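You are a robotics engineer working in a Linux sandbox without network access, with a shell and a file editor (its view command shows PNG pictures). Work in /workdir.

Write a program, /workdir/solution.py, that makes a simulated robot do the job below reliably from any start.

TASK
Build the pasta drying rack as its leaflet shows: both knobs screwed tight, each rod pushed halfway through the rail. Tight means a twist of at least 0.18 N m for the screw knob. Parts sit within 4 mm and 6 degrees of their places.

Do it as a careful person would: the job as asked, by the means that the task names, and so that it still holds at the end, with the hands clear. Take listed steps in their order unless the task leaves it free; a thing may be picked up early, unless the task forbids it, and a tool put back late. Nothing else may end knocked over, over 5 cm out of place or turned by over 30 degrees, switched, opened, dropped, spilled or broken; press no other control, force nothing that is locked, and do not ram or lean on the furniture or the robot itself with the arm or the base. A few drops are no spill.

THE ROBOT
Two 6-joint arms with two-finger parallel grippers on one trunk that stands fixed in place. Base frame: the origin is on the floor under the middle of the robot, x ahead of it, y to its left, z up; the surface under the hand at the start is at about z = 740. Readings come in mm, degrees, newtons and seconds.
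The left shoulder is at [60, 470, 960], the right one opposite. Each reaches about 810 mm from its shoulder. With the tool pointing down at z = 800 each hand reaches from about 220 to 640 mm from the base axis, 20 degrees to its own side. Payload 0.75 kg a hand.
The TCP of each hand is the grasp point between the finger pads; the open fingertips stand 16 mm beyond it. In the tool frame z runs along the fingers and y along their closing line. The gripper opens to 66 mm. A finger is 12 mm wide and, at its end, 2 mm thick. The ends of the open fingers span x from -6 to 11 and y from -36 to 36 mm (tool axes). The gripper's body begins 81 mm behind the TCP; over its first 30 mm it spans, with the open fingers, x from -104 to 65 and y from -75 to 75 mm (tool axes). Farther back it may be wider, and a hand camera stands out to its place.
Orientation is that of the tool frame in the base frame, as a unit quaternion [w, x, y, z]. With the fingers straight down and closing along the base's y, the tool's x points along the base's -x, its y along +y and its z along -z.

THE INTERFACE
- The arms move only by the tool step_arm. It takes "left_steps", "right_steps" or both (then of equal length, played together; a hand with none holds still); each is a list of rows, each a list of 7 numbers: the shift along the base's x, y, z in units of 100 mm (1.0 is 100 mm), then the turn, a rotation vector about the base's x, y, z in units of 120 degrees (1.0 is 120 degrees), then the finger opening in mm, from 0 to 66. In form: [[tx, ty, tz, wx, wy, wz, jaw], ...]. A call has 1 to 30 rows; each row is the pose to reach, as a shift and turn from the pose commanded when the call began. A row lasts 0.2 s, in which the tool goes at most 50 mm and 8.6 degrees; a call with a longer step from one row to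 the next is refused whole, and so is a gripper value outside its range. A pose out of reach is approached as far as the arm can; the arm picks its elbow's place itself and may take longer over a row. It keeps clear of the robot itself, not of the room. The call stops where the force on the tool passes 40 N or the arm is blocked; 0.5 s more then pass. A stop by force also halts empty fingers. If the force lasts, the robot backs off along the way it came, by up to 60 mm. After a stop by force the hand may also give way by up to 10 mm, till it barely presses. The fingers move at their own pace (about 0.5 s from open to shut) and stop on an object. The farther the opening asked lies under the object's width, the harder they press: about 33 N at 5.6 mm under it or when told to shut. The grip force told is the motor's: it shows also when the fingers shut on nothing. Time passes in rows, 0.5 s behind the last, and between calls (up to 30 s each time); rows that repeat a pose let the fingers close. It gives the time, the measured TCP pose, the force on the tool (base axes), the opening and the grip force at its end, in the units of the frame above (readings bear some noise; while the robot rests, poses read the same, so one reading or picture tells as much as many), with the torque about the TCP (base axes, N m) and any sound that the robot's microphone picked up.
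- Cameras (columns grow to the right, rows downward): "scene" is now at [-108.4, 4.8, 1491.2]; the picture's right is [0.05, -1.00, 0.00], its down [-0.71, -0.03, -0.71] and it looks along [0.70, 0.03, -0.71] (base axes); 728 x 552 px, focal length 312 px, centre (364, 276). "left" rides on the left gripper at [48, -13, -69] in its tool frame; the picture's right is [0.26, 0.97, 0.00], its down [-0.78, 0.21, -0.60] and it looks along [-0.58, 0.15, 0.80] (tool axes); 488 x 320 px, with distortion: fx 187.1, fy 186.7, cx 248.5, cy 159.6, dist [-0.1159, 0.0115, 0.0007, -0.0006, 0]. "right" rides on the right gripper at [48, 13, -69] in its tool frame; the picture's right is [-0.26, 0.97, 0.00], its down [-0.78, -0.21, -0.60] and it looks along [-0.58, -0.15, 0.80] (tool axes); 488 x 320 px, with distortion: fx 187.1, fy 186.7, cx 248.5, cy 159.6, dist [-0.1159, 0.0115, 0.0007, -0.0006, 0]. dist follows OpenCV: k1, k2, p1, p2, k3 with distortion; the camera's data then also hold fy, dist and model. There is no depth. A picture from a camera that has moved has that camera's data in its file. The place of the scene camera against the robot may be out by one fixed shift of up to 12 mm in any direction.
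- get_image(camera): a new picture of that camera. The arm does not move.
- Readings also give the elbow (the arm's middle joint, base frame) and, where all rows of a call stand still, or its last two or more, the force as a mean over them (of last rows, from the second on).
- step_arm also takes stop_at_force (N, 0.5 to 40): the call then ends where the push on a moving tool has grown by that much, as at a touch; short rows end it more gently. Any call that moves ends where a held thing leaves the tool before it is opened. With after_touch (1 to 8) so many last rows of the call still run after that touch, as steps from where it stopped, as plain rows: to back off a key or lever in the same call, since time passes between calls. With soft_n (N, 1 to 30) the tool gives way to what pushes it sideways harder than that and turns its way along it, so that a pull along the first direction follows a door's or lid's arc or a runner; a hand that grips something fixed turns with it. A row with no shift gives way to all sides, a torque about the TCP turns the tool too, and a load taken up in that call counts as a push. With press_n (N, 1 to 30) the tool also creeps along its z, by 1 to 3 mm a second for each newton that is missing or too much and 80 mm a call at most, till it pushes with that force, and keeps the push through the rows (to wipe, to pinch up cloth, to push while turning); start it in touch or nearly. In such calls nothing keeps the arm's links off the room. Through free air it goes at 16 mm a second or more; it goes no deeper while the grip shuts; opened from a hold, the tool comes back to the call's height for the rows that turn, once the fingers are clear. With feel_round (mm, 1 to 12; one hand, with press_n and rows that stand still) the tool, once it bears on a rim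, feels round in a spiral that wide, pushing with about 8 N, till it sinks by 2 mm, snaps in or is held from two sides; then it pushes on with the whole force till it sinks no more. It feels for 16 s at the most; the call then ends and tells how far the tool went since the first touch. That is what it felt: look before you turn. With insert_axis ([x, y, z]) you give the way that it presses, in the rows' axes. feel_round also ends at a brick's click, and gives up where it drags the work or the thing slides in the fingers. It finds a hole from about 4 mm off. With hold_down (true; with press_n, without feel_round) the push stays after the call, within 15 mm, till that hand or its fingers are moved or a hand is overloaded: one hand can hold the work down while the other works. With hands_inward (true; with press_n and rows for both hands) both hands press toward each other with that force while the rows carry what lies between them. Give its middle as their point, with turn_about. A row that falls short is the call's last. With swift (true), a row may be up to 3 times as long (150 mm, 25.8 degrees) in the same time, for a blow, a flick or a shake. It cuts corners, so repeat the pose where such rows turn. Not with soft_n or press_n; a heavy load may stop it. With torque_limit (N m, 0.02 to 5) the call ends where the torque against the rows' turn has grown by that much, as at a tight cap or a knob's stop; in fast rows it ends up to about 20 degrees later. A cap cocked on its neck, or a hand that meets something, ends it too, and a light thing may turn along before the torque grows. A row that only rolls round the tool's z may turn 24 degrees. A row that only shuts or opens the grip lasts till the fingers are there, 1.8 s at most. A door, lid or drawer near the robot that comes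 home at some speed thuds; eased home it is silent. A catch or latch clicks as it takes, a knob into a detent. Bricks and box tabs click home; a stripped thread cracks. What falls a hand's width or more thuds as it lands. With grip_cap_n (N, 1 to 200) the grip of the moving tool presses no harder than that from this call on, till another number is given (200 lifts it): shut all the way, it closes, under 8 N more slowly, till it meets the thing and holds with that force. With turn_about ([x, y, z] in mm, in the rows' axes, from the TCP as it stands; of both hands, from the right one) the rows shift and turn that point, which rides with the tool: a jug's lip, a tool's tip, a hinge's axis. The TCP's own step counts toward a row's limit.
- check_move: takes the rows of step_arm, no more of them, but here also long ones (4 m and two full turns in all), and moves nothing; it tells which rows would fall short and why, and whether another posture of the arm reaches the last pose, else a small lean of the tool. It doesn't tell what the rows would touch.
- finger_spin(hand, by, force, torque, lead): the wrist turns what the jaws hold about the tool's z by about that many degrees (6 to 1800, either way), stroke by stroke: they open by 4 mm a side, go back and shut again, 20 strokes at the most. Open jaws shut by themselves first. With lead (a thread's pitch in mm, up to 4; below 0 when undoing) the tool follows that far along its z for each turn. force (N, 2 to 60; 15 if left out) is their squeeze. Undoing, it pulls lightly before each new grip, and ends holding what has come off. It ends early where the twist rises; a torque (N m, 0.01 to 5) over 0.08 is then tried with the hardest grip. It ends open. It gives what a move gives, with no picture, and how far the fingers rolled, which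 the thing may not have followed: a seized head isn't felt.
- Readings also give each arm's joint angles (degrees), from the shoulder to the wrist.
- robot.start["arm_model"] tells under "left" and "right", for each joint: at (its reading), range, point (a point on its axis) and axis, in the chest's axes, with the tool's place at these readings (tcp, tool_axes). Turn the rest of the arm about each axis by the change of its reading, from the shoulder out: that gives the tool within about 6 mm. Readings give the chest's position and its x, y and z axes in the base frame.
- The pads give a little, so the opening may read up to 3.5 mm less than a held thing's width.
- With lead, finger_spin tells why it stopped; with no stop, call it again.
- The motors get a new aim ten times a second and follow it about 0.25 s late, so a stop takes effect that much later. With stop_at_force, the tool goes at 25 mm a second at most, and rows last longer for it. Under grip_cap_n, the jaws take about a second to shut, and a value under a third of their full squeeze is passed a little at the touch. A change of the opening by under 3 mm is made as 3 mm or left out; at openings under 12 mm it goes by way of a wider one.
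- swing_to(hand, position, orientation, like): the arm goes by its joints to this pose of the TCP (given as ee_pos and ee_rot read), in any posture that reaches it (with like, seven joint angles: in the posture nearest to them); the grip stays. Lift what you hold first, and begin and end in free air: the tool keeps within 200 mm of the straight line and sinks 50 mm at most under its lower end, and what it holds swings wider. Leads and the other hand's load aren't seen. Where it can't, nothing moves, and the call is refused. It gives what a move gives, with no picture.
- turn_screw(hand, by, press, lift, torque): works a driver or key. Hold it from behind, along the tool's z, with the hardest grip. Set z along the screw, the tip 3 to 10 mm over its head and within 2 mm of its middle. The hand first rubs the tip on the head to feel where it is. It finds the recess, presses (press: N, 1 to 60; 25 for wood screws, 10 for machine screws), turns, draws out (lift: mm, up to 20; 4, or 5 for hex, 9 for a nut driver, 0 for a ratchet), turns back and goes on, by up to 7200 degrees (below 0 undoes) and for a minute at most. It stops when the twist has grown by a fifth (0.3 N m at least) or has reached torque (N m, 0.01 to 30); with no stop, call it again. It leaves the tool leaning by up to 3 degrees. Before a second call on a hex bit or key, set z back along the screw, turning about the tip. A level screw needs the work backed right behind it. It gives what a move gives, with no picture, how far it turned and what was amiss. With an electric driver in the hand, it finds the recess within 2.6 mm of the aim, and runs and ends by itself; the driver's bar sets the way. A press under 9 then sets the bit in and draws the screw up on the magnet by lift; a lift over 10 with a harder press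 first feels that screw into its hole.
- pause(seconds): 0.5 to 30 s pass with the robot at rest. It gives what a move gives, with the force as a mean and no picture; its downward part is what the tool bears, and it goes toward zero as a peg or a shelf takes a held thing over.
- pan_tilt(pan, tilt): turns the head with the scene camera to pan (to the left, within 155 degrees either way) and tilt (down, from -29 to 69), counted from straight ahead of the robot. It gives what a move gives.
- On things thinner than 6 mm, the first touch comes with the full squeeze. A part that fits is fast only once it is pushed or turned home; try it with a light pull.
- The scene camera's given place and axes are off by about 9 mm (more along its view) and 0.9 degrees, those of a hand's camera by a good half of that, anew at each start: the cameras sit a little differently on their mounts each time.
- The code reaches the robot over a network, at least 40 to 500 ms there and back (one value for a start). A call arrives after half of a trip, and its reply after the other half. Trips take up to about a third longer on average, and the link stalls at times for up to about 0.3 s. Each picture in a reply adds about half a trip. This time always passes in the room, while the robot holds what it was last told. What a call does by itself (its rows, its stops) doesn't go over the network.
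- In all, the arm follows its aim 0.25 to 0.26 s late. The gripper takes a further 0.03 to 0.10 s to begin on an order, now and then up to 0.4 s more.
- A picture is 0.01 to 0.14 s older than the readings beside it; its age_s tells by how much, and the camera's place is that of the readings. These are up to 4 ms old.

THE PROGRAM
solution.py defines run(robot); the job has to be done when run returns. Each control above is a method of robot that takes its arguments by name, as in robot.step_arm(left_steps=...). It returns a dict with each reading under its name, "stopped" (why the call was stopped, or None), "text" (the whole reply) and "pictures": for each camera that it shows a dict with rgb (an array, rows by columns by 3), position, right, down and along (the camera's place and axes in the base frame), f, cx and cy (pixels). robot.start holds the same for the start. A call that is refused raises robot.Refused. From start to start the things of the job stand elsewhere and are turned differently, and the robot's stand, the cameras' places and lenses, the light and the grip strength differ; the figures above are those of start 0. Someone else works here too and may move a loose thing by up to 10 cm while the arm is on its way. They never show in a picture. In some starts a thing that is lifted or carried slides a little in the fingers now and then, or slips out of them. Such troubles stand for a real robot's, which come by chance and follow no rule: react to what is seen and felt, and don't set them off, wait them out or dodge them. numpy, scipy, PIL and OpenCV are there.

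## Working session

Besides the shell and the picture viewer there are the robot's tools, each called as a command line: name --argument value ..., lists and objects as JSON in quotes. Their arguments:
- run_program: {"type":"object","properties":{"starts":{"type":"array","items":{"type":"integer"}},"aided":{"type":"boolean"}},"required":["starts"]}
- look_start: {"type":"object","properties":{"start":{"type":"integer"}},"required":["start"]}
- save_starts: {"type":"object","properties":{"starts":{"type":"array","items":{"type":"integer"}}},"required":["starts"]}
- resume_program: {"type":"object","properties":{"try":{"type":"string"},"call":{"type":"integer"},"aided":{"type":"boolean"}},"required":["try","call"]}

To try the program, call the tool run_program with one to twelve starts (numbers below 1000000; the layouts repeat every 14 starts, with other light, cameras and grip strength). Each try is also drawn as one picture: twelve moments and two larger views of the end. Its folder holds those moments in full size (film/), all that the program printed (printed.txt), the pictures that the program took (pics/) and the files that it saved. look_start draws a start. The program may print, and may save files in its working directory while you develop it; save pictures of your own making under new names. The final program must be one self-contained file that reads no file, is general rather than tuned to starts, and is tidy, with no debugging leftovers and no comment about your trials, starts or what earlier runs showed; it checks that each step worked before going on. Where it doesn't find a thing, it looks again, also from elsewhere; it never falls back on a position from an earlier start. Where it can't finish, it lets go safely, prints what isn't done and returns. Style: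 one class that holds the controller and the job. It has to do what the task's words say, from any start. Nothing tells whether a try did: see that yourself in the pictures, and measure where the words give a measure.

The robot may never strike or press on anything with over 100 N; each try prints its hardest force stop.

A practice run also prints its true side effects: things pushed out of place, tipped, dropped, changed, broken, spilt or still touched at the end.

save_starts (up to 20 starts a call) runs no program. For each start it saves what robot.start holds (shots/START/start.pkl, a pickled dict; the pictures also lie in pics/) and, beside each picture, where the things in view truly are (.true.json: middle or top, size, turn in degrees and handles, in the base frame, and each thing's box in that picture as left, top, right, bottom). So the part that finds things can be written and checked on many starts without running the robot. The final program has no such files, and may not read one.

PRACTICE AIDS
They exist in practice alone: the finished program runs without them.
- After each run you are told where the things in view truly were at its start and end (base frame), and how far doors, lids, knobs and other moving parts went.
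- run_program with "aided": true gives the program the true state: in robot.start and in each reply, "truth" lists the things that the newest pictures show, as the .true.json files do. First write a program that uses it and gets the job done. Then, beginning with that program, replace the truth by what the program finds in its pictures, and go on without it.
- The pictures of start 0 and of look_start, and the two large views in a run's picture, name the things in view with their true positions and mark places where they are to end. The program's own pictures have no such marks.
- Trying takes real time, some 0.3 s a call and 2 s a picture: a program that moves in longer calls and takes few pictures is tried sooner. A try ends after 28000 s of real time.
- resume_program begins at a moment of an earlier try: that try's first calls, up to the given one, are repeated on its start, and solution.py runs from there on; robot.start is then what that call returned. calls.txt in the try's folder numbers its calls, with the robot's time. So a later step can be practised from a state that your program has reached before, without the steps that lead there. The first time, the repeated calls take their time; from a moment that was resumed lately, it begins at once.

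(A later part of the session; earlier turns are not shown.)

```bash
cd /workdir; cat src/c_move.py src/d_job.py
```

```text
    # ------------------------------------------------------------ moving

    def reach(self, hand, T):
        """The readings at which the tool truly has the pose(s) T; NaN where it can't."""
        stand = self.nodes[hand + " stand"].T @ pose(-SHOULDER[hand])
        true = joint_angles(hand, inv(stand) @ T @ inv(self.nodes[hand].T))
        q = 2 * true - self.true_angles(hand, np.nan_to_num(true))
        within = ((q > JOINT_RANGE[:, 0]) & (q < JOINT_RANGE[:, 1])).all(-1, keepdims=True)
        return np.where(within, q, np.nan)

    def load(self, hand):
        """Balls that cover what a hand holds, in its tool frame."""
        for name in self.parts():
            node = self.nodes[name]
            if node.parent == hand:
                balls = SHAPES[node.kind].balls
                return np.c_[carry(node.T, balls[:, :3]), balls[:, 3]]
        return None

    def arm(self, hand, q=None):
        return self.balls(hand, q, load=self.load(hand)).reshape(-1, 4)

    def obstacles(self, hand, ignore=()):
        names = [n for n in self.parts() if n not in ignore and not (hand and self.nodes[n].parent == hand)]
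        return self.boxes(names) + [box for n, box in self.fixtures.items() if n not in ignore]

    def clearance(self, hand, q, boxes, other=None, opening=None, load=None):
        """The free space round an arm at joint angles q. Its body also stays above low clutter."""
        balls = self.balls(hand, q, opening, load)[..., 5:, :]
        centres, radii = balls[..., :3], balls[..., 3]
        free = centres[..., 2] - TABLE - np.where(radii >= 20, 30, -8)
        for T, half in boxes:
            outside = np.abs((centres - T[:3, 3]) @ T[:3, :3]) - half
            free = np.minimum(free, np.linalg.norm(np.maximum(outside, 0), axis=-1))
        if other is not None:
            squared = (centres**2).sum(-1)[..., None] - 2 * centres @ other[:, :3].T + (other[:, :3]**2).sum(-1)
            free = np.minimum(free, (np.sqrt(np.abs(squared)) - other[:, 3]).min(-1) - 12)
        return (free - radii).min(-1)

    def strain(self, hand, poses, opening, ignore=()):
        """How awkward each of these tool poses is; infinite out of reach or without room."""
        q = self.reach(hand, poses)
        cost, ok = np.full(poses.shape[:-2], np.inf), ~np.isnan(q[..., 0])
        q = q[ok]
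        if len(q):
            boxes = self.obstacles(hand, ignore)
            free = np.concatenate([self.clearance(hand, some, boxes, None, opening)
                                   for some in np.array_split(q, len(q) // 500 + 1)])
            limit = np.minimum(q - JOINT_RANGE[:, 0], JOINT_RANGE[:, 1] - q)
            cost[ok] = np.where(free < -1, np.inf, (np.maximum(1 - limit / [20, 10, 35, 20, 25, 20], 0)**2).sum(1) * 4
                                + (q[:, 3] / 90)**2 + np.maximum(1 - free / 6, 0))
        return cost

    @staticmethod
    def effort(dq):
        """Roughly the seconds that a change of the joint angles takes."""
        return np.linalg.norm(dq * [1, 1, 0.8, 0.9, 0.9, 0.9], axis=-1) / 35

    def route(self, hand, goal, margin=21):
        """A path of joint angles to the goal that keeps clear of everything, or None."""
        ends = np.array([self.q[hand], goal])
        scene = (self.obstacles(hand), self.arm(OTHER[hand]), self.jaw[hand] or None, self.load(hand))
        at_ends = self.clearance(hand, ends, *scene) - 4

        def free(q):
            need = (at_ends + 25 * self.effort(q[:, None] - ends)).min(1)
            return self.clearance(hand, q, *scene) >= np.minimum(need, margin)

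        def leg(a, b):
            return np.linspace(stops[a], stops[b], int(self.effort(stops[b] - stops[a]) / 0.07) + 2)[1:]

        size, lift = self.rng.uniform(0.25, 1.3, (250, 1))**2, self.rng.uniform(0, 1.3, (250, 6)) * [0, -35, -12, 0, 0, 0]
        stops = ends[0] + self.rng.uniform(-0.3, 1.3, (250, 1)).clip(0, 1) * (goal - ends[0])
        stops = np.clip(stops + size * (lift + self.rng.normal(size=(250, 6)) * [16, 10, 16, 14, 18, 25]), *JOINT_RANGE.T)
        stops = np.vstack([ends, stops[free(stops)]])
        effort = self.effort(stops[:, None] - stops)
        cost, cleared = effort + 0.1, set()
        for _ in range(400):
            before, legs, b = dijkstra(cost, indices=0, return_predecessors=True)[1], [], 1
            while before[b] >= 0:
                legs, b = [(before[b], b)] + legs, before[b]
            for a, b in set(legs) - cleared:
                if free(leg(a, b)[::4]).all() and free(leg(a, b)).all():
                    cleared.add((a, b))
                else:
                    # Legs that are much like a blocked one are tried later.
                    cost += 0.4 * np.exp(-np.add.outer(effort[a], effort[b]))
                    cost[a, b] = np.inf
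            if legs and cleared.issuperset(legs):
                return np.vstack([leg(a, b) for a, b in legs])
        return self.route(hand, goal, 8) if margin > 8 else None

    def lag(self, hand, q, heading):
        """How far the soft joints rest from their aim, having last moved in these directions."""
        load = loads(hand, q)
        return (SAG * load - (2 * heading - 1) * (FRICTION + LOAD_FRICTION * np.abs(load))
                + self.trim[hand][heading, np.arange(6)])

    def send(self, hand, poses, **options):
        """Plays commanded poses as rows; tells whether they all ran."""
        while len(poses):
            start = self.aim[hand]
            turns = Rotation.from_matrix(poses[:30, :3, :3] @ start[:3, :3].T).as_rotvec() / DEG
            n = np.r_[np.linalg.norm(turns, axis=1) > 160, True].argmax()
            rows = np.c_[(poses[:n, :3, 3] - start[:3, 3]) / 100, turns[:n] / 120, np.full(n, self.jaw[hand])]
            self.read(self.robot.step_arm(**{hand + "_steps": rows.tolist()}, **options))
            self.aim[hand], poses = poses[n - 1], poses[n:]
            if self.reply["stopped"]:
                self.regain(hand)
                return False
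        return True

    def regain(self, hand):
        """Makes the commanded pose known again after the robot has changed it by itself."""
        self.swing(hand, self.q[hand] - self.lag(hand, self.q[hand], self.heading[hand]))

    def drive(self, hand, path, pace=44.0, push=None):
        """Follows joint angles at a pace (mm a row), aiming ahead of the joints' friction.

        A move in touch with something is given a push: the force that the tool is to exert.
        """
        heading, passed, aims = self.heading[hand], self.q[hand], []
        for q in path:
            turned = np.abs(q - passed) > [0.06, 0.12, 0.15, 0.2, 0.2, 0.2]
            heading, passed = np.where(turned, q > passed, heading), np.where(turned, q, passed)
            aims.append(q - self.lag(hand, q, heading))
            if push is not None:
                F = links(hand, q)
                torque = np.r_[push, DEG * np.cross(F[6, :3, 3], push)] @ joint_twists(hand, F)
                aims[-1] += torque / DEG / 1000 / STIFFNESS
        self.heading[hand] = heading
        aims, wanted = tool_pose(hand, np.array(aims)), tool_pose(hand, np.vstack([self.q[hand], path]))
        rows, last, mark = [], self.aim[hand], 0
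        for k, aim in enumerate(aims):
            if k + 1 < len(aims):
                distance, angle = gap(last, aims[k + 1])
                if distance < 46 and angle < 8 and gap(wanted[mark], wanted[k + 2])[0] < pace:
                    continue
            d = twist(inv(last) @ aim)
            n = int(max(np.linalg.norm(d[:3]) / 46, np.linalg.norm(d[3:]) / 8)) + 1
            rows += list(last @ nudge(np.outer(np.arange(1, n + 1) / n, d)))
            last, mark = aim, k + 1
        if not self.send(hand, np.array(rows + [last])):
            return False
        if push is None:
            self.trim[hand][heading, np.arange(6)] += 0.4 * np.clip(self.q[hand] - path[-1], -1, 1)
        return True

    def travel(self, hand, goal):
        """Goes to joint angles by a free path, sending the other arm home if it is in the way."""
        if np.isnan(goal[0]):
            raise Setback(f"the {hand} arm does not reach")
        crowded = self.clearance(hand, goal, [], self.arm(OTHER[hand]) + [0, 0, 0, 50]) < self.clearance(hand, goal, []).clip(None, 0)
        path = None if crowded else self.route(hand, goal)
        if path is None:
            self.go_home(OTHER[hand])
            path = self.route(hand, goal)
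        if path is None or not self.drive(hand, path):
            raise Setback(f"the {hand} arm found no free way")

    def go_home(self, hand):
        if np.abs(self.q[hand] - HOME).max() < 4:
            return
        path = self.route(hand, HOME)
        if path is None or not self.drive(hand, path):
            raise Setback(f"the {hand} arm found no free way home")

    def glide(self, hand, goal, pace=10.0, push=None):
        """Moves the tool in a straight line to a true pose."""
        start = self.where(hand)
        d = twist(inv(start) @ goal)
        n = int(max(np.linalg.norm(d[:3]) / min(pace, 10), np.linalg.norm(d[3:]) / 2)) + 1
        path = self.reach(hand, start @ nudge(np.outer(np.arange(1, n + 1) / n, d)))
        path = path[~np.isnan(path[:, 0])]
        return len(path) > 0 and self.drive(hand, path, pace, push)

    def settle(self, hand, goal, within=(1.0, 1.0, 2.0), tries=4):
        """Corrects the tool's pose till it is so near the goal along the base's axes."""
        for _ in range(tries):
            T = self.where(hand)
            if (np.abs(goal[:3, 3] - T[:3, 3]) < within).all() and gap(T, goal)[1] < 0.8:
                return
            self.glide(hand, goal)

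    def set_jaw(self, hand, opening, force=200):
        self.jaw[hand] = opening
        self.send(hand, np.array([self.aim[hand]]), grip_cap_n=force)

    def roll(self, hand, angle, step=23.5, **options):
        """Rolls the tool about its z, by any angle; returns the twist that it then exerts."""
        n, axis = int(np.ceil(abs(angle) / step)), self.aim[hand][:3, 2]
        rows = np.c_[np.zeros((n, 3)), np.outer(np.arange(1, n + 1) / n, angle * axis / 120), np.full(n, self.jaw[hand])]
        self.read(self.robot.step_arm(**{hand + "_steps": rows.tolist()}, **options))
        self.aim[hand] = self.aim[hand] @ about(Z, angle)
        self.heading[hand][5] = angle * joint_signs(hand)[5] > 0
        return -axis @ self.reply[hand + "_wrist_torque"]

    def viewpoints(self, hand, points, distance, elevation, margin, claimed=None):
        """Views of points from random free postures; each one tells which of the points it shows."""
        n, mount = 8000, self.nodes[hand + " camera"].T
        centres = (self.rng.choice(points, n) + points.mean(0)) / 2
        R = (about(Z, self.rng.uniform(-180, 180, n)) @ about(Y, 90 + self.rng.uniform(*elevation, n))
             @ about(Z, self.rng.uniform(-180, 180, n)))
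        sight = about(Y, -self.rng.uniform(8, 28, n))[:, :3, 2] * self.rng.uniform(*distance, (n, 1))
        q = self.reach(hand, pose(centres) @ R @ pose(-sight - mount[:3, 3]))
        q = q[~np.isnan(q[:, 0])][:1000]
        q = q[self.clearance(hand, q, self.obstacles(hand), self.arm(OTHER[hand], claimed), OPEN) > margin][:150]
        boxes, other = self.boxes(self.parts()), self.balls(OTHER[hand])
        views = [SimpleNamespace(q=angles, effort=self.effort(angles - self.q[hand]), lens=self.lens[hand], T=T,
                                 balls=np.vstack([balls, other]))
                 for angles, T, balls in zip(q, self.true_links(hand, q)[:, 6] @ mount, self.balls(hand, q, OPEN))]
        for view in views:
            view.shows = in_picture(view.lens, carry(inv(view.T), points), 20) & ~hidden(points, view.T[:3, 3], boxes, view.balls)
        return views

    def visit(self, hand, views, worth):
        """Goes to the best of these views that there is a way to, and returns it."""
        self.jaw[hand] = OPEN
        for view in sorted(views, key=worth, reverse=True)[:3]:
            path = self.route(hand, view.q)
            if path is not None and self.drive(hand, path):
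                return view
        return None

    # ------------------------------------------------------------ getting to know the scene

    def wake_up(self):
        """Lifts both hands and takes them out of the head camera's way."""
        for hand in HANDS:
            self.aim[hand] = tool_pose(hand, self.q[hand])
            rise = np.linspace(0, max(1, 1080 - self.aim[hand][2, 3]), 5)[1:]
            self.send(hand, pose(np.outer(rise, Z)) @ self.aim[hand])
        for hand in HANDS:
            self.swing(hand, HOME)
        self.read(self.robot.pan_tilt(pan=4, tilt=50))

    def swing(self, hand, q):
        """Goes by the joints to a posture; afterwards the commanded pose is known exactly."""
        T = tool_pose(hand, q)
        *xyz, w = Rotation.from_matrix(T[:3, :3]).as_quat().tolist()
        self.read(self.robot.swing_to(hand=hand, position=T[:3, 3].tolist(), orientation=[w, *xyz],
                                      like=np.insert(q, 2, 0).tolist()))
        self.aim[hand] = tool_pose(hand, self.q[hand]) if self.reply["stopped"] else T

    def missing(self, kind):
        return [n for n in (f"{kind} {k + 1}" for k in range(SHAPES[kind].count)) if n not in self.parts()]

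    def enter(self, kind, views, lies):
        """Searches pictures, the last one the newest, for the parts of a kind that are still missing."""
        missing = self.missing(kind)
        for name, T in zip(missing, self.search(kind, views, len(missing), lies) if missing else []):
            if kind == "base" and name in self.nodes:
                T = min(T @ turns(Z, 2), key=lambda option: gap(option, self.nodes[name].T)[1])
            level = 0.5 if kind == "rod" else 0.05
            fit = self.fit(views[-1], kind, T, self.resting(T, 3, level), self.surroundings())
            clear = fit.share > 0.6 and fit.matched >= 20
            self.add(name, None, T, self.resting(T, 20 if clear else 5, level), kind)
            if clear:
                self.fuse(name, "shot", inv(views[-1].T) @ fit.about, fit.information, fit.gradient)
                self.refresh(views[-1])

    def forget(self, names):
        """Gives up what is known of parts, and of what is mounted on them, unless that is the base."""
        for name in names:
            self.forget([n for n in self.mounted() if self.nodes[n].parent == name != "base 1"])
            self.nodes[name].kind = None
            self.tight.discard(name)

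    def find(self, views, ways):
        """Searches for missing parts, lying in so many ways, till no more turn up."""
        known = self.parts()
        for kind, shape in SHAPES.items():
            self.align(views)
            self.enter(kind, views, shape.lies[:ways])
            if kind == "rod":
                self.place_rest()
        if self.parts() != known:
            self.find(views, ways)

    def fence(self):
        """Shuts off the room beside and behind the parts, where the wall and the leaflets stand."""
        points = np.vstack([[[500, 480, 0]]] + [carry(self.where(n), SHAPES[self.nodes[n].kind].inside) for n in self.parts()])
        self.fixtures["wall"] = (pose((400, points[:, 1].max() + 290, 1200)), np.array([900, 200, 500]))
        for y in (-500, 500):
            far = points[points[:, 1] * y > -25000, 0].max(initial=600)
            self.fixtures[f"back {y}"] = (pose((far + 255, y, TABLE)), np.array([200, 500, 290]))

    def place_rest(self):
        """Enters the rest that rods lie on, as wide as it may be on either side of them."""
        rods = np.array([T for n in self.loose("rod") for T in [self.where(n)] if T[2, 3] > TABLE + 12])
        if len(rods):
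            yaw = np.angle(((rods[:, 0, 0] + 1j * rods[:, 1, 0])**2).sum(), deg=True) / 2
            T = pose([*rods[:, :2, 3].mean(0), TABLE], yaw * Z)
            across = carry(inv(T), rods[:, :3, 3])[:, 1]
            T, half = T @ pose((across.max() + across.min()) / 2 * Y), max(200 - np.ptp(across) / 2, 110)
            self.fixtures["rest"] = (T, np.array([76, half, 2]))
            for s in (-1, 1):
                self.fixtures[f"rest, comb {s}"] = (T @ pose(70 * s * X), np.array([7, half, 18]))

    def note_clutter(self, views):
        """Enters boxes round whatever else these pictures show on the table."""
        self.fixtures = {n: box for n, box in self.fixtures.items() if not n.startswith("clutter")}
        xs, ys = np.arange(240, 800, 5), np.arange(-650, 550, 5)
        cells, shown, bare = lattice(xs, ys, [TABLE + 8]), 0, 0
        for view in views:
            local = carry(inv(view.T), cells)
            shows = in_picture(view.lens, local) & ~hidden(cells, view.T[:3, 3], self.boxes(self.parts(), 4), view.balls)
            colours = sample(view.image, project(view.lens, local).reshape(len(ys), -1, 2)).reshape(-1, 3)
            shown, bare = shown + shows, bare + (shows & looks_like(BARE, colours))
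        taken = (bare < 0.4 * shown) & (shown > 2) & (self.room([])(cells @ [1, 1j, 0]) > 25)
        blobs = cv2.findContours(taken.reshape(len(ys), -1).astype(np.uint8), cv2.RETR_EXTERNAL, cv2.CHAIN_APPROX_NONE)[0]
        for k, blob in enumerate(blobs):
            if len(blob) > 3:
                centre, size, yaw = cv2.minAreaRect(blob * 5)
                self.fixtures[f"clutter {k}"] = (pose((xs[0] + centre[0], ys[0] + centre[1], TABLE), yaw * Z),
                                                 np.r_[np.array(size) / 2 + 6, 45])

    def tour(self, hand, points, distance, stops, ceiling=0):
        """Looks at points and at the base from postures that differ much, which also calibrates the arm.

        The arm stays above a ceiling, under which things may stand that aren't known yet.
        """
        base = [carry(self.where(n), SHAPES["base"].inside) + 15 * Z for n in self.parts("base")]
        views, count, weights = [], len(points), np.ones(len(points))

        def worth(view):
            novelty = min(self.effort(view.q - np.array(self.visited[hand][-6:])).min(), 2.5)
            return (np.average(view.shows[:count], weights=weights) + 0.02 * view.shows[count:].sum()
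                    + 0.2 * novelty - 0.03 * view.effort)

        self.go_home(OTHER[hand])
        self.fixtures["unknown"] = (pose((600, 0, TABLE)), np.array([400, 1000, ceiling]))
        try:
            for _ in range(stops):
                view = self.visit(hand, self.viewpoints(hand, np.vstack([points] + base), distance, (40, 90), 35), worth)
                if view:
                    weights[view.shows[:count]] *= 0.3
                    self.visited[hand].append(view.q)
                    views.append(self.look(hand))
            self.go_home(hand)
        finally:
            del self.fixtures["unknown"]
        return views

    def overview(self):
        """Pictures of the whole table from above whatever may stand on it."""
        views = []
        for hand in HANDS:
            self.look(hand, [])
            table = lattice(np.arange(300, 780, 75), SIDE[hand] * np.arange(-30, 500, 75), [TABLE + 40])
            views += self.tour(hand, table, (360, 500), 3, 250)
        return views + [self.look("scene")]

    def inspect(self, names):
        """Pictures of these parts from near by."""
        views = []
        for hand in HANDS:
            mine = [n for n in names if self.where(n)[1, 3] * SIDE[hand] > 0 or self.nodes[n].parent or n == "base 1"]
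            if mine:
                points = np.vstack([carry(self.where(n), SHAPES[self.nodes[n].kind].inside[::3]) + 25 * Z for n in mine])
                views += self.tour(hand, points, (200, 320), min(len(mine) + 1, 3), 190 * bool(self.missing("post")))
        return views

    def prune(self, views):
        """Forgets the parts that these pictures show not to be where they are thought to be."""
        self.align(views)
        for name in self.parts():
            fits = [view.fits[name] for view in views if name in view.fits]
            share, wrong = self.tally(fits)
            if name in self.mounted():
                gone = self.parts("base") and (name in self.suspects or wrong > 0.05) and not self.probe(name, views)
            else:
                gone = sum(fit.shown for fit in fits) > 60 and (wrong > 0.12 or share < 0.55)
            if gone:
                self.forget([name])
        for view in views:
            view.fits = {n: fit for n, fit in view.fits.items() if n in self.parts()}
        self.suspects.clear()

    def probe(self, name, views):
        """Searches for a mounted part all along the way into its seat; tells whether it may be there."""
        seat, kind, around = self.seats[name], self.nodes[name].kind, self.surroundings(name)
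        lefts = np.arange(-seat.depth if kind == "rod" else -6, seat.depth, 6)
        sigma = np.r_[1.5 + 2 * np.abs(seat.way), 1, 1, 1]
        places = seat.T @ pose(np.outer(-lefts, seat.way))
        fits = [[self.fit(view, kind, T, np.diag(sigma**2), around) for view in views] for T in self.where(seat.host) @ places]
        best = max(range(len(fits)), key=lambda k: sum(fit.score for fit in fits[k]))
        share, wrong = self.tally(fits[best])
        if share > 0.6 and gap(places[best], self.nodes[name].T)[0] > 5:
            self.add(name, seat.host, places[best], sigma, kind)
            self.inspect([name])
        return share > 0.6 or wrong < 0.12

    def scan(self):
        """Looks over the table with all cameras, forgets parts that are gone and finds missing ones."""
        self.forget(self.suspects.intersection(self.loose()))
        for _ in range(3):
            self.fence()
            for hand in HANDS:
                self.go_home(hand)
            view = self.look("scene", self.parts("base"))
            self.forget([n for n, fit in view.fits.items() if not fit.seen or fit.share < 0.6])
            self.enter("base", [view], SHAPES["base"].lies)
            views = self.overview()
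            self.prune(views)
            known = self.parts()
            for ways in (1, 3):
                self.find(views, ways)
            self.fence()
            self.align(views)
            self.note_clutter(views)
            self.prune(views + self.inspect([n for n in self.parts() if n not in known]))
            if not any(self.missing(kind) for kind in SHAPES):
                return
```

```bash
cd /workdir; cat src/e_base.py src/f_hand.py
```

```text
    # ------------------------------------------------------------ making room for the work

    def room(self, ignore):
        """A function that tells how far places on the table (x + iy) are from anything on it."""
        cells = lattice(np.arange(100, 900, 4), np.arange(-500, 600, 4), [TABLE + 5])
        taken = np.zeros(len(cells), bool)
        for T, half in self.obstacles(None, ignore):
            local = np.abs((cells - T[:3, 3]) @ T[:3, :3])
            taken |= (local < half + 2 + 200 * (np.abs(T[2, :3]) > 0.9)).all(1)
        field = 4 * cv2.distanceTransform((~taken).reshape(275, 200).astype(np.uint8), cv2.DIST_L2, 5)
        return lambda z: field[np.clip((z.imag + 502) // 4, 0, 274).astype(int),
                               np.clip((z.real - 98) // 4, 0, 199).astype(int)]

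    def drag_plans(self, ignore):
        """Ways to drag the base to where both arms can work, the best first.

        A stroke moves one socket; the base follows like a trailer. Each plan is a cost and a list
        of strokes, and each stroke is the socket and the poses (centre, direction) it leads through.
        """
        room, T = self.room(ignore), self.where("base 1")
        posts = np.array([complex(*self.where(n)[:2, 3]) for n in self.loose("post")])
        discs = np.array([-100, -50, 0, 50, 100, 145 + 45j, 145 - 45j, -145 + 45j, -145 - 45j])
        radii = np.array([58] * 5 + [12] * 4)
        ends = np.repeat([-1, 1], 16)[:, None]
        pull = np.tile(np.exp(2j * np.pi * (np.arange(16) + 1e-4) / 16), 2)[:, None]
        bend = ends * pull.imag / (SOCKET_X + TRAIL)
        spin = np.exp(1j * bend * np.arange(20, 221, 20))
        shift = (pull.real / (1j * bend) + ends * TRAIL) * (spin - 1)

        def space(z, u):
            return (room(z[..., None] + u[..., None] * discs) - radii).min(-1)

        def unfit(z, u):
            skew = np.angle(-u * u, deg=True) / 2 - BENCH_SKEW
            return (((z - BENCH).real / 20)**2 + ((z - BENCH).imag / 25)**2 + (skew / 7)**2
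                    + (np.maximum(35 - space(z, u), 0) / 15)**2)

        z, u = np.array([complex(*T[:2, 3])]), np.array([complex(*T[:2, 0])])
        cost, trails, plans = np.zeros(1), [[]], [(unfit(z, u)[0], [])]
        for _ in range(6):
            zs, us = z[:, None, None] + u[:, None, None] * shift, u[:, None, None] * spin
            free = space(zs, us) > np.minimum(space(z, u) - 3, 14)[:, None, None]
            sockets = np.concatenate([zs[..., :1] * 0 + (z[:, None, None] + u[:, None, None] * ends * SOCKET_X),
                                      zs + us * ends * SOCKET_X], -1)
            roomy = (np.abs(sockets[..., None] - posts) > 90).all(-1)
            near = [np.cumprod(roomy & (np.abs(sockets - complex(*SHOULDER[h][:2])) < 700), -1) for h in HANDS]
            options = np.argwhere(np.cumprod(free, -1) * np.maximum(*near)[..., 1:])
            i, j, k = options.T
            spent = cost[i] + 2 + (k + 1) * (0.05 + 0.15 * np.maximum(-ends * pull.real, 0)[j, 0])
            z, u = zs[i, j, k], us[i, j, k]
            total = spent + unfit(z, u)
            order = np.argsort(total)
            cell = z.real // 16 + 100 * (z.imag // 16) + 1e4 * (np.angle(u * u, deg=True) // 14)
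            first = np.sort(np.unique(cell[order], return_index=True)[1])
            keep = order[np.r_[first[:300], self.rng.permutation(first[300:])[:900]].astype(int)]
            trails = [trails[a] + [(ends[b, 0], zs[a, b, :c + 1].copy(), us[a, b, :c + 1].copy())]
                      for a, b, c in options[keep]]
            plans += zip(total[keep], trails[:60])
            z, u, cost = z[keep], u[keep], spent[keep]
            if not len(keep) or cost.min() + 2 > min(plan[0] for plan in plans):
                break
        return sorted(plans, key=lambda plan: plan[0])

    # ------------------------------------------------------------ handling parts

    def choose(self, name, hands, hold, places, stand_off, place_costs=0.0):
        """The best hand, grip and place for taking a part to one of these places, or None."""
        options, tools = [], self.where(name) @ hold.grips
        for hand in hands:
            pick = 1 + tools[:, 2, 2] + sum(self.strain(hand, tools @ pose(-back * Z), hold.opening) for back in (0, 40))
            pick += self.rng.uniform(0, self.unrest, len(pick))
            good = np.argsort(pick)[:np.isfinite(pick).sum()]
            good = np.r_[good[:15], self.rng.permutation(good[15:])[:45]]
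            ends = places[:, None] @ hold.grips[good]
            total = pick[good] + np.reshape(place_costs, (-1, 1))
            total = total + sum(self.strain(hand, T, hold.opening, [name]) for T in (ends, pose(stand_off) @ ends))
            if np.isfinite(total).any():
                place, k = np.unravel_index(total.argmin(), total.shape)
                options.append(SimpleNamespace(cost=total.min(), name=name, hand=hand, hold=hold,
                                               grip=hold.grips[good[k]], place=place))
        return cheapest(options)

    def landmarks(self, name):
        """The parts that fix the camera's pose, and last the one that is looked for."""
        return [n for n in self.parts() if n != name and self.nodes[n].kind in ("base", "rail", "post")
                and self.nodes[n].parent not in HANDS] + [name]

    def sight(self, hand, name, slack):
        """Looks at a part that the hand is near, and which may have been shifted by about so much."""
        play = self.resting(self.where(name), slack, spin=slack * (3 if name.startswith("post") else 1))
        if not self.look(hand, self.landmarks(name), {name: play}).fits[name].seen:
            self.suspects.add(name)
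            raise Setback(f"the {name} is not where it was")

    def take(self, plan):
        """Closes the hand on a part, after two looks at it from near by; returns the grip made."""
        name, hand = plan.name, plan.hand

        def goal(back):
            T = self.where(name) @ plan.grip
            tips = carry(T, lattice((-6, 11), (-plan.hold.opening / 2, plan.hold.opening / 2), [16]))
            return pose(max(TABLE + 0.5 - tips[:, 2].min(), 0) * Z) @ T @ pose(-back * Z)

        self.jaw[hand] = OPEN
        hovers = np.array([goal(back) for back in (80, 60, 40)])
        self.travel(hand, self.reach(hand, hovers[(self.strain(hand, hovers, OPEN) + [0, 1, 2]).argmin()]))
        self.sight(hand, name, 3)
        self.jaw[hand] = plan.hold.opening
        self.glide(hand, goal(32), 20)
        self.sight(hand, name, 2)
        self.glide(hand, goal(16))
        self.settle(hand, goal(16), (1.2, 1.2, 4))
        if not self.glide(hand, goal(0), 6):
            raise Setback(f"the hand met something on its way to the {name}")
        self.settle(hand, goal(0), (1.5, 1.5, 2))
        self.set_jaw(hand, 0)
        if not self.grips(hand, plan.hold):
            self.suspects.add(name)
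            raise Setback(f"the hand missed the {name}")
        return plan.grip @ nudge(twist(inv(self.where(name) @ plan.grip) @ self.where(hand)) * [1, 0, 1, 0, 1, 0])

    def grips(self, hand, hold):
        return abs(self.opening[hand] - hold.width + 1) < 4

    def grasp(self, plan):
        """Takes a part, which from now on goes with the hand."""
        self.add(plan.name, plan.hand, inv(self.take(plan)), np.zeros(6), self.nodes[plan.name].kind)
        slot = self.nodes[plan.name].slot
        self.P[slot, slot] = self.slip(plan.name, 1.5)

    def fetch(self, plan):
        """Takes a part and lifts it."""
        self.grasp(plan)
        self.glide(plan.hand, pose(15 * Z) @ self.where(plan.hand), 6)
        self.glide(plan.hand, pose(35 * Z) @ self.where(plan.hand), 15)
        self.check_grip(plan.name, [plan.hand])

    def slip(self, name, size):
        """Covariance of a part's slip between the pads."""
        A = adjoint(inv(self.nodes[name].T) @ pose(PAD))
        return A @ np.diag(np.square(np.array([1, 0.2, 1, 0.4, 1.5, 0.4]) * size)) @ A.T

    def check_grip(self, name, cameras):
        """Sees how a part now sits in the fingers; returns the other parts that were seen, too."""
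        node, seen, missed = self.nodes[name], set(), False
        if self.opening[node.parent] < 2.5:
            raise Setback(f"the {name} has slipped out")
        for camera in cameras:
            view = self.look(camera, self.landmarks(name), {name: self.slip(name, 2.5)})
            if not view.fits[name].seen:
                view.fits.update(self.track(view, [name], {name: self.slip(name, 7)}))
            seen |= {n for n, fit in view.fits.items() if fit.seen}
            missed |= view.fits[name].wrong > 0.25
        if name not in seen and (missed or len(cameras) > 1):
            raise Setback(f"the {name} has shifted in the fingers")
        return seen

    def let_go(self, hand, opening, back=45):
        self.set_jaw(hand, opening)
        self.glide(hand, self.where(hand) @ pose(-20 * Z), 7)
        self.glide(hand, self.where(hand) @ pose((20 - back) * Z), 15)

    def set_down(self, name, place):
        """Stands the held part on the table."""
        node = self.nodes[name]
        hand = node.parent

        def goal(height):
            return pose(height * Z) @ place @ inv(node.T)

        self.travel(hand, self.reach(hand, goal(45)))
        self.look(hand, self.landmarks(name), {name: self.slip(name, 3)})
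        self.glide(hand, goal(10))
        self.glide(hand, goal(-1.5), 4, push=-1.0 * Z)
        T = pose([*self.where(name)[:2, 3] - place[:2, 3], 0]) @ place
        self.add(name, None, T, self.resting(T, 2), node.kind)
        self.let_go(hand, min(max(self.opening[hand] + 22, 36), OPEN), 60)
        self.sight(hand, name, 1)

    def free_places(self, name, wish, lie):
        """Free places on the table for a part, and their costs, of which wish gives a share."""
        kind, room, n = self.nodes[name].kind, self.room([name]), 3000
        spots = self.rng.uniform([240, -450, TABLE], [620, 450, TABLE], (n, 3))
        yaws, spins = self.rng.uniform(-180, 180, (2, n, 1))
        places = pose(spots, yaws * Z) @ lie @ pose(turn=spins * SHAPES[kind].axis)
        free = room(carry(places, SHAPES[kind].inside) @ [1, 1j, 0]).min(1)
        way = np.linalg.norm(spots - self.where(name)[:3, 3], axis=1)
        costs = wish(places) + 2 * np.maximum(1 - free / 90, 0) + way / 600 + 100 * (free < 25)
        best = np.argsort(costs)[:120]
        return places[best], costs[best]

    def relocate(self, name, wish):
        """Moves a part to a free spot of the table; wish gives a cost for each place."""
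        shape = SHAPES[self.nodes[name].kind]
        for lie in shape.stands:
            places, costs = self.free_places(name, wish, lie)
            plan = cheapest(self.choose(name, HANDS, hold, places, 45 * Z, costs) for hold in shape.holds)
            if plan:
                self.fetch(plan)
                return self.set_down(name, places[plan.place])
        raise Setback(f"the {name} is out of reach")

    def put_down(self, name):
        """Puts a held part on the table, wherever the hand can."""
        node = self.nodes[name]
        hand = node.parent
        for lie in SHAPES[node.kind].stands + SHAPES[node.kind].lies:
            places, costs = self.free_places(name, lambda places: self.within_reach([hand], places), lie)
            costs += sum(self.strain(hand, pose(height * Z) @ places @ inv(node.T), OPEN) for height in (6, 45))
            if np.isfinite(costs).any():
                return self.set_down(name, places[costs.argmin()])
        raise Setback(f"there is no place for the {name}")

    @staticmethod
    def within_reach(hands, places):
        """A cost for places, by how far they lie from the best ground of all these hands."""
        return np.max([((np.linalg.norm(places[:, :2, 3] - SHOULDER[h][:2], axis=1) - 450) / 90)**2 for h in hands], 0)

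    def drag(self, end, centres, directions):
        """Drags the base through these poses by one socket; tells whether a hand can do that."""
        hold, rack, options = SHAPES["base"].holds[0], ["base 1"] + self.mounted(), []
        track = pose(np.c_[centres.real, centres.imag, np.full(len(centres), TABLE)],
                     np.outer(np.angle(directions, deg=True), Z))
        grips = pose(end * SOCKET_X * X) @ hold.grips
        for hand in HANDS:
            tools = self.where("base 1") @ grips
            cost = 1 + tools[:, 2, 2] + sum(self.strain(hand, tools @ pose(-back * Z), hold.opening) for back in (0, 40))
            cost = cost + 2 * self.strain(hand, track[:, None] @ grips, hold.opening, rack).max(0)
            cost[np.abs(np.diff(self.reach(hand, track[:, None] @ grips), axis=0)).max((0, 2), initial=0) > 40] = np.inf
            options.append(SimpleNamespace(cost=cost.min(), name="base 1", hand=hand, hold=hold, grip=grips[cost.argmin()]))
        plan = cheapest(options)
        if plan.cost == np.inf:
            return False
        hand, grip = plan.hand, self.take(plan)
        path = self.reach(hand, track @ grip)
        self.drive(hand, path[~np.isnan(path[:, 0])], 12, push=0 * Z)
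        d = twist(self.where(hand) @ inv(grip))
        T = pose([d[0], d[1], TABLE], d[5] * Z)
        self.add("base 1", None, T, self.resting(T, 5), "base")
        self.let_go(hand, hold.opening, 70)
        self.look("scene", self.landmarks("base 1"))
        self.sight(hand, "base 1", 1)
        return True

    def move_base(self):
        """Drags the base a stroke nearer to where both arms can work, or moves a knob out of its way."""
        rack, knobs = ["base 1"] + self.mounted(), self.loose("knob")
        plans, bold = self.drag_plans(rack), self.drag_plans(rack + knobs)
        if bold[0][0] + 3 < plans[0][0]:
            swept = np.concatenate([np.ravel(z + u * np.linspace(-110, 110, 6)[:, None]) for _, z, u in bold[0][1]]
                                   + [[complex(*self.where("base 1")[:2, 3])]])

            def distance(places):
                return np.abs(places[:, 0, 3, None] + 1j * places[:, 1, 3, None] - swept).min(1)

            name = min(knobs, key=lambda n: distance(self.where(n)[None])[0])
            return self.relocate(name, lambda places: np.minimum(*(self.within_reach([h], places) for h in HANDS))
                                 + np.maximum(140 - distance(places), 0) / 10)
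        for _, strokes in plans[:60]:
            if not strokes:
                break
            if self.drag(*strokes[0]):
                return
        self.bench = self.where("base 1")
```

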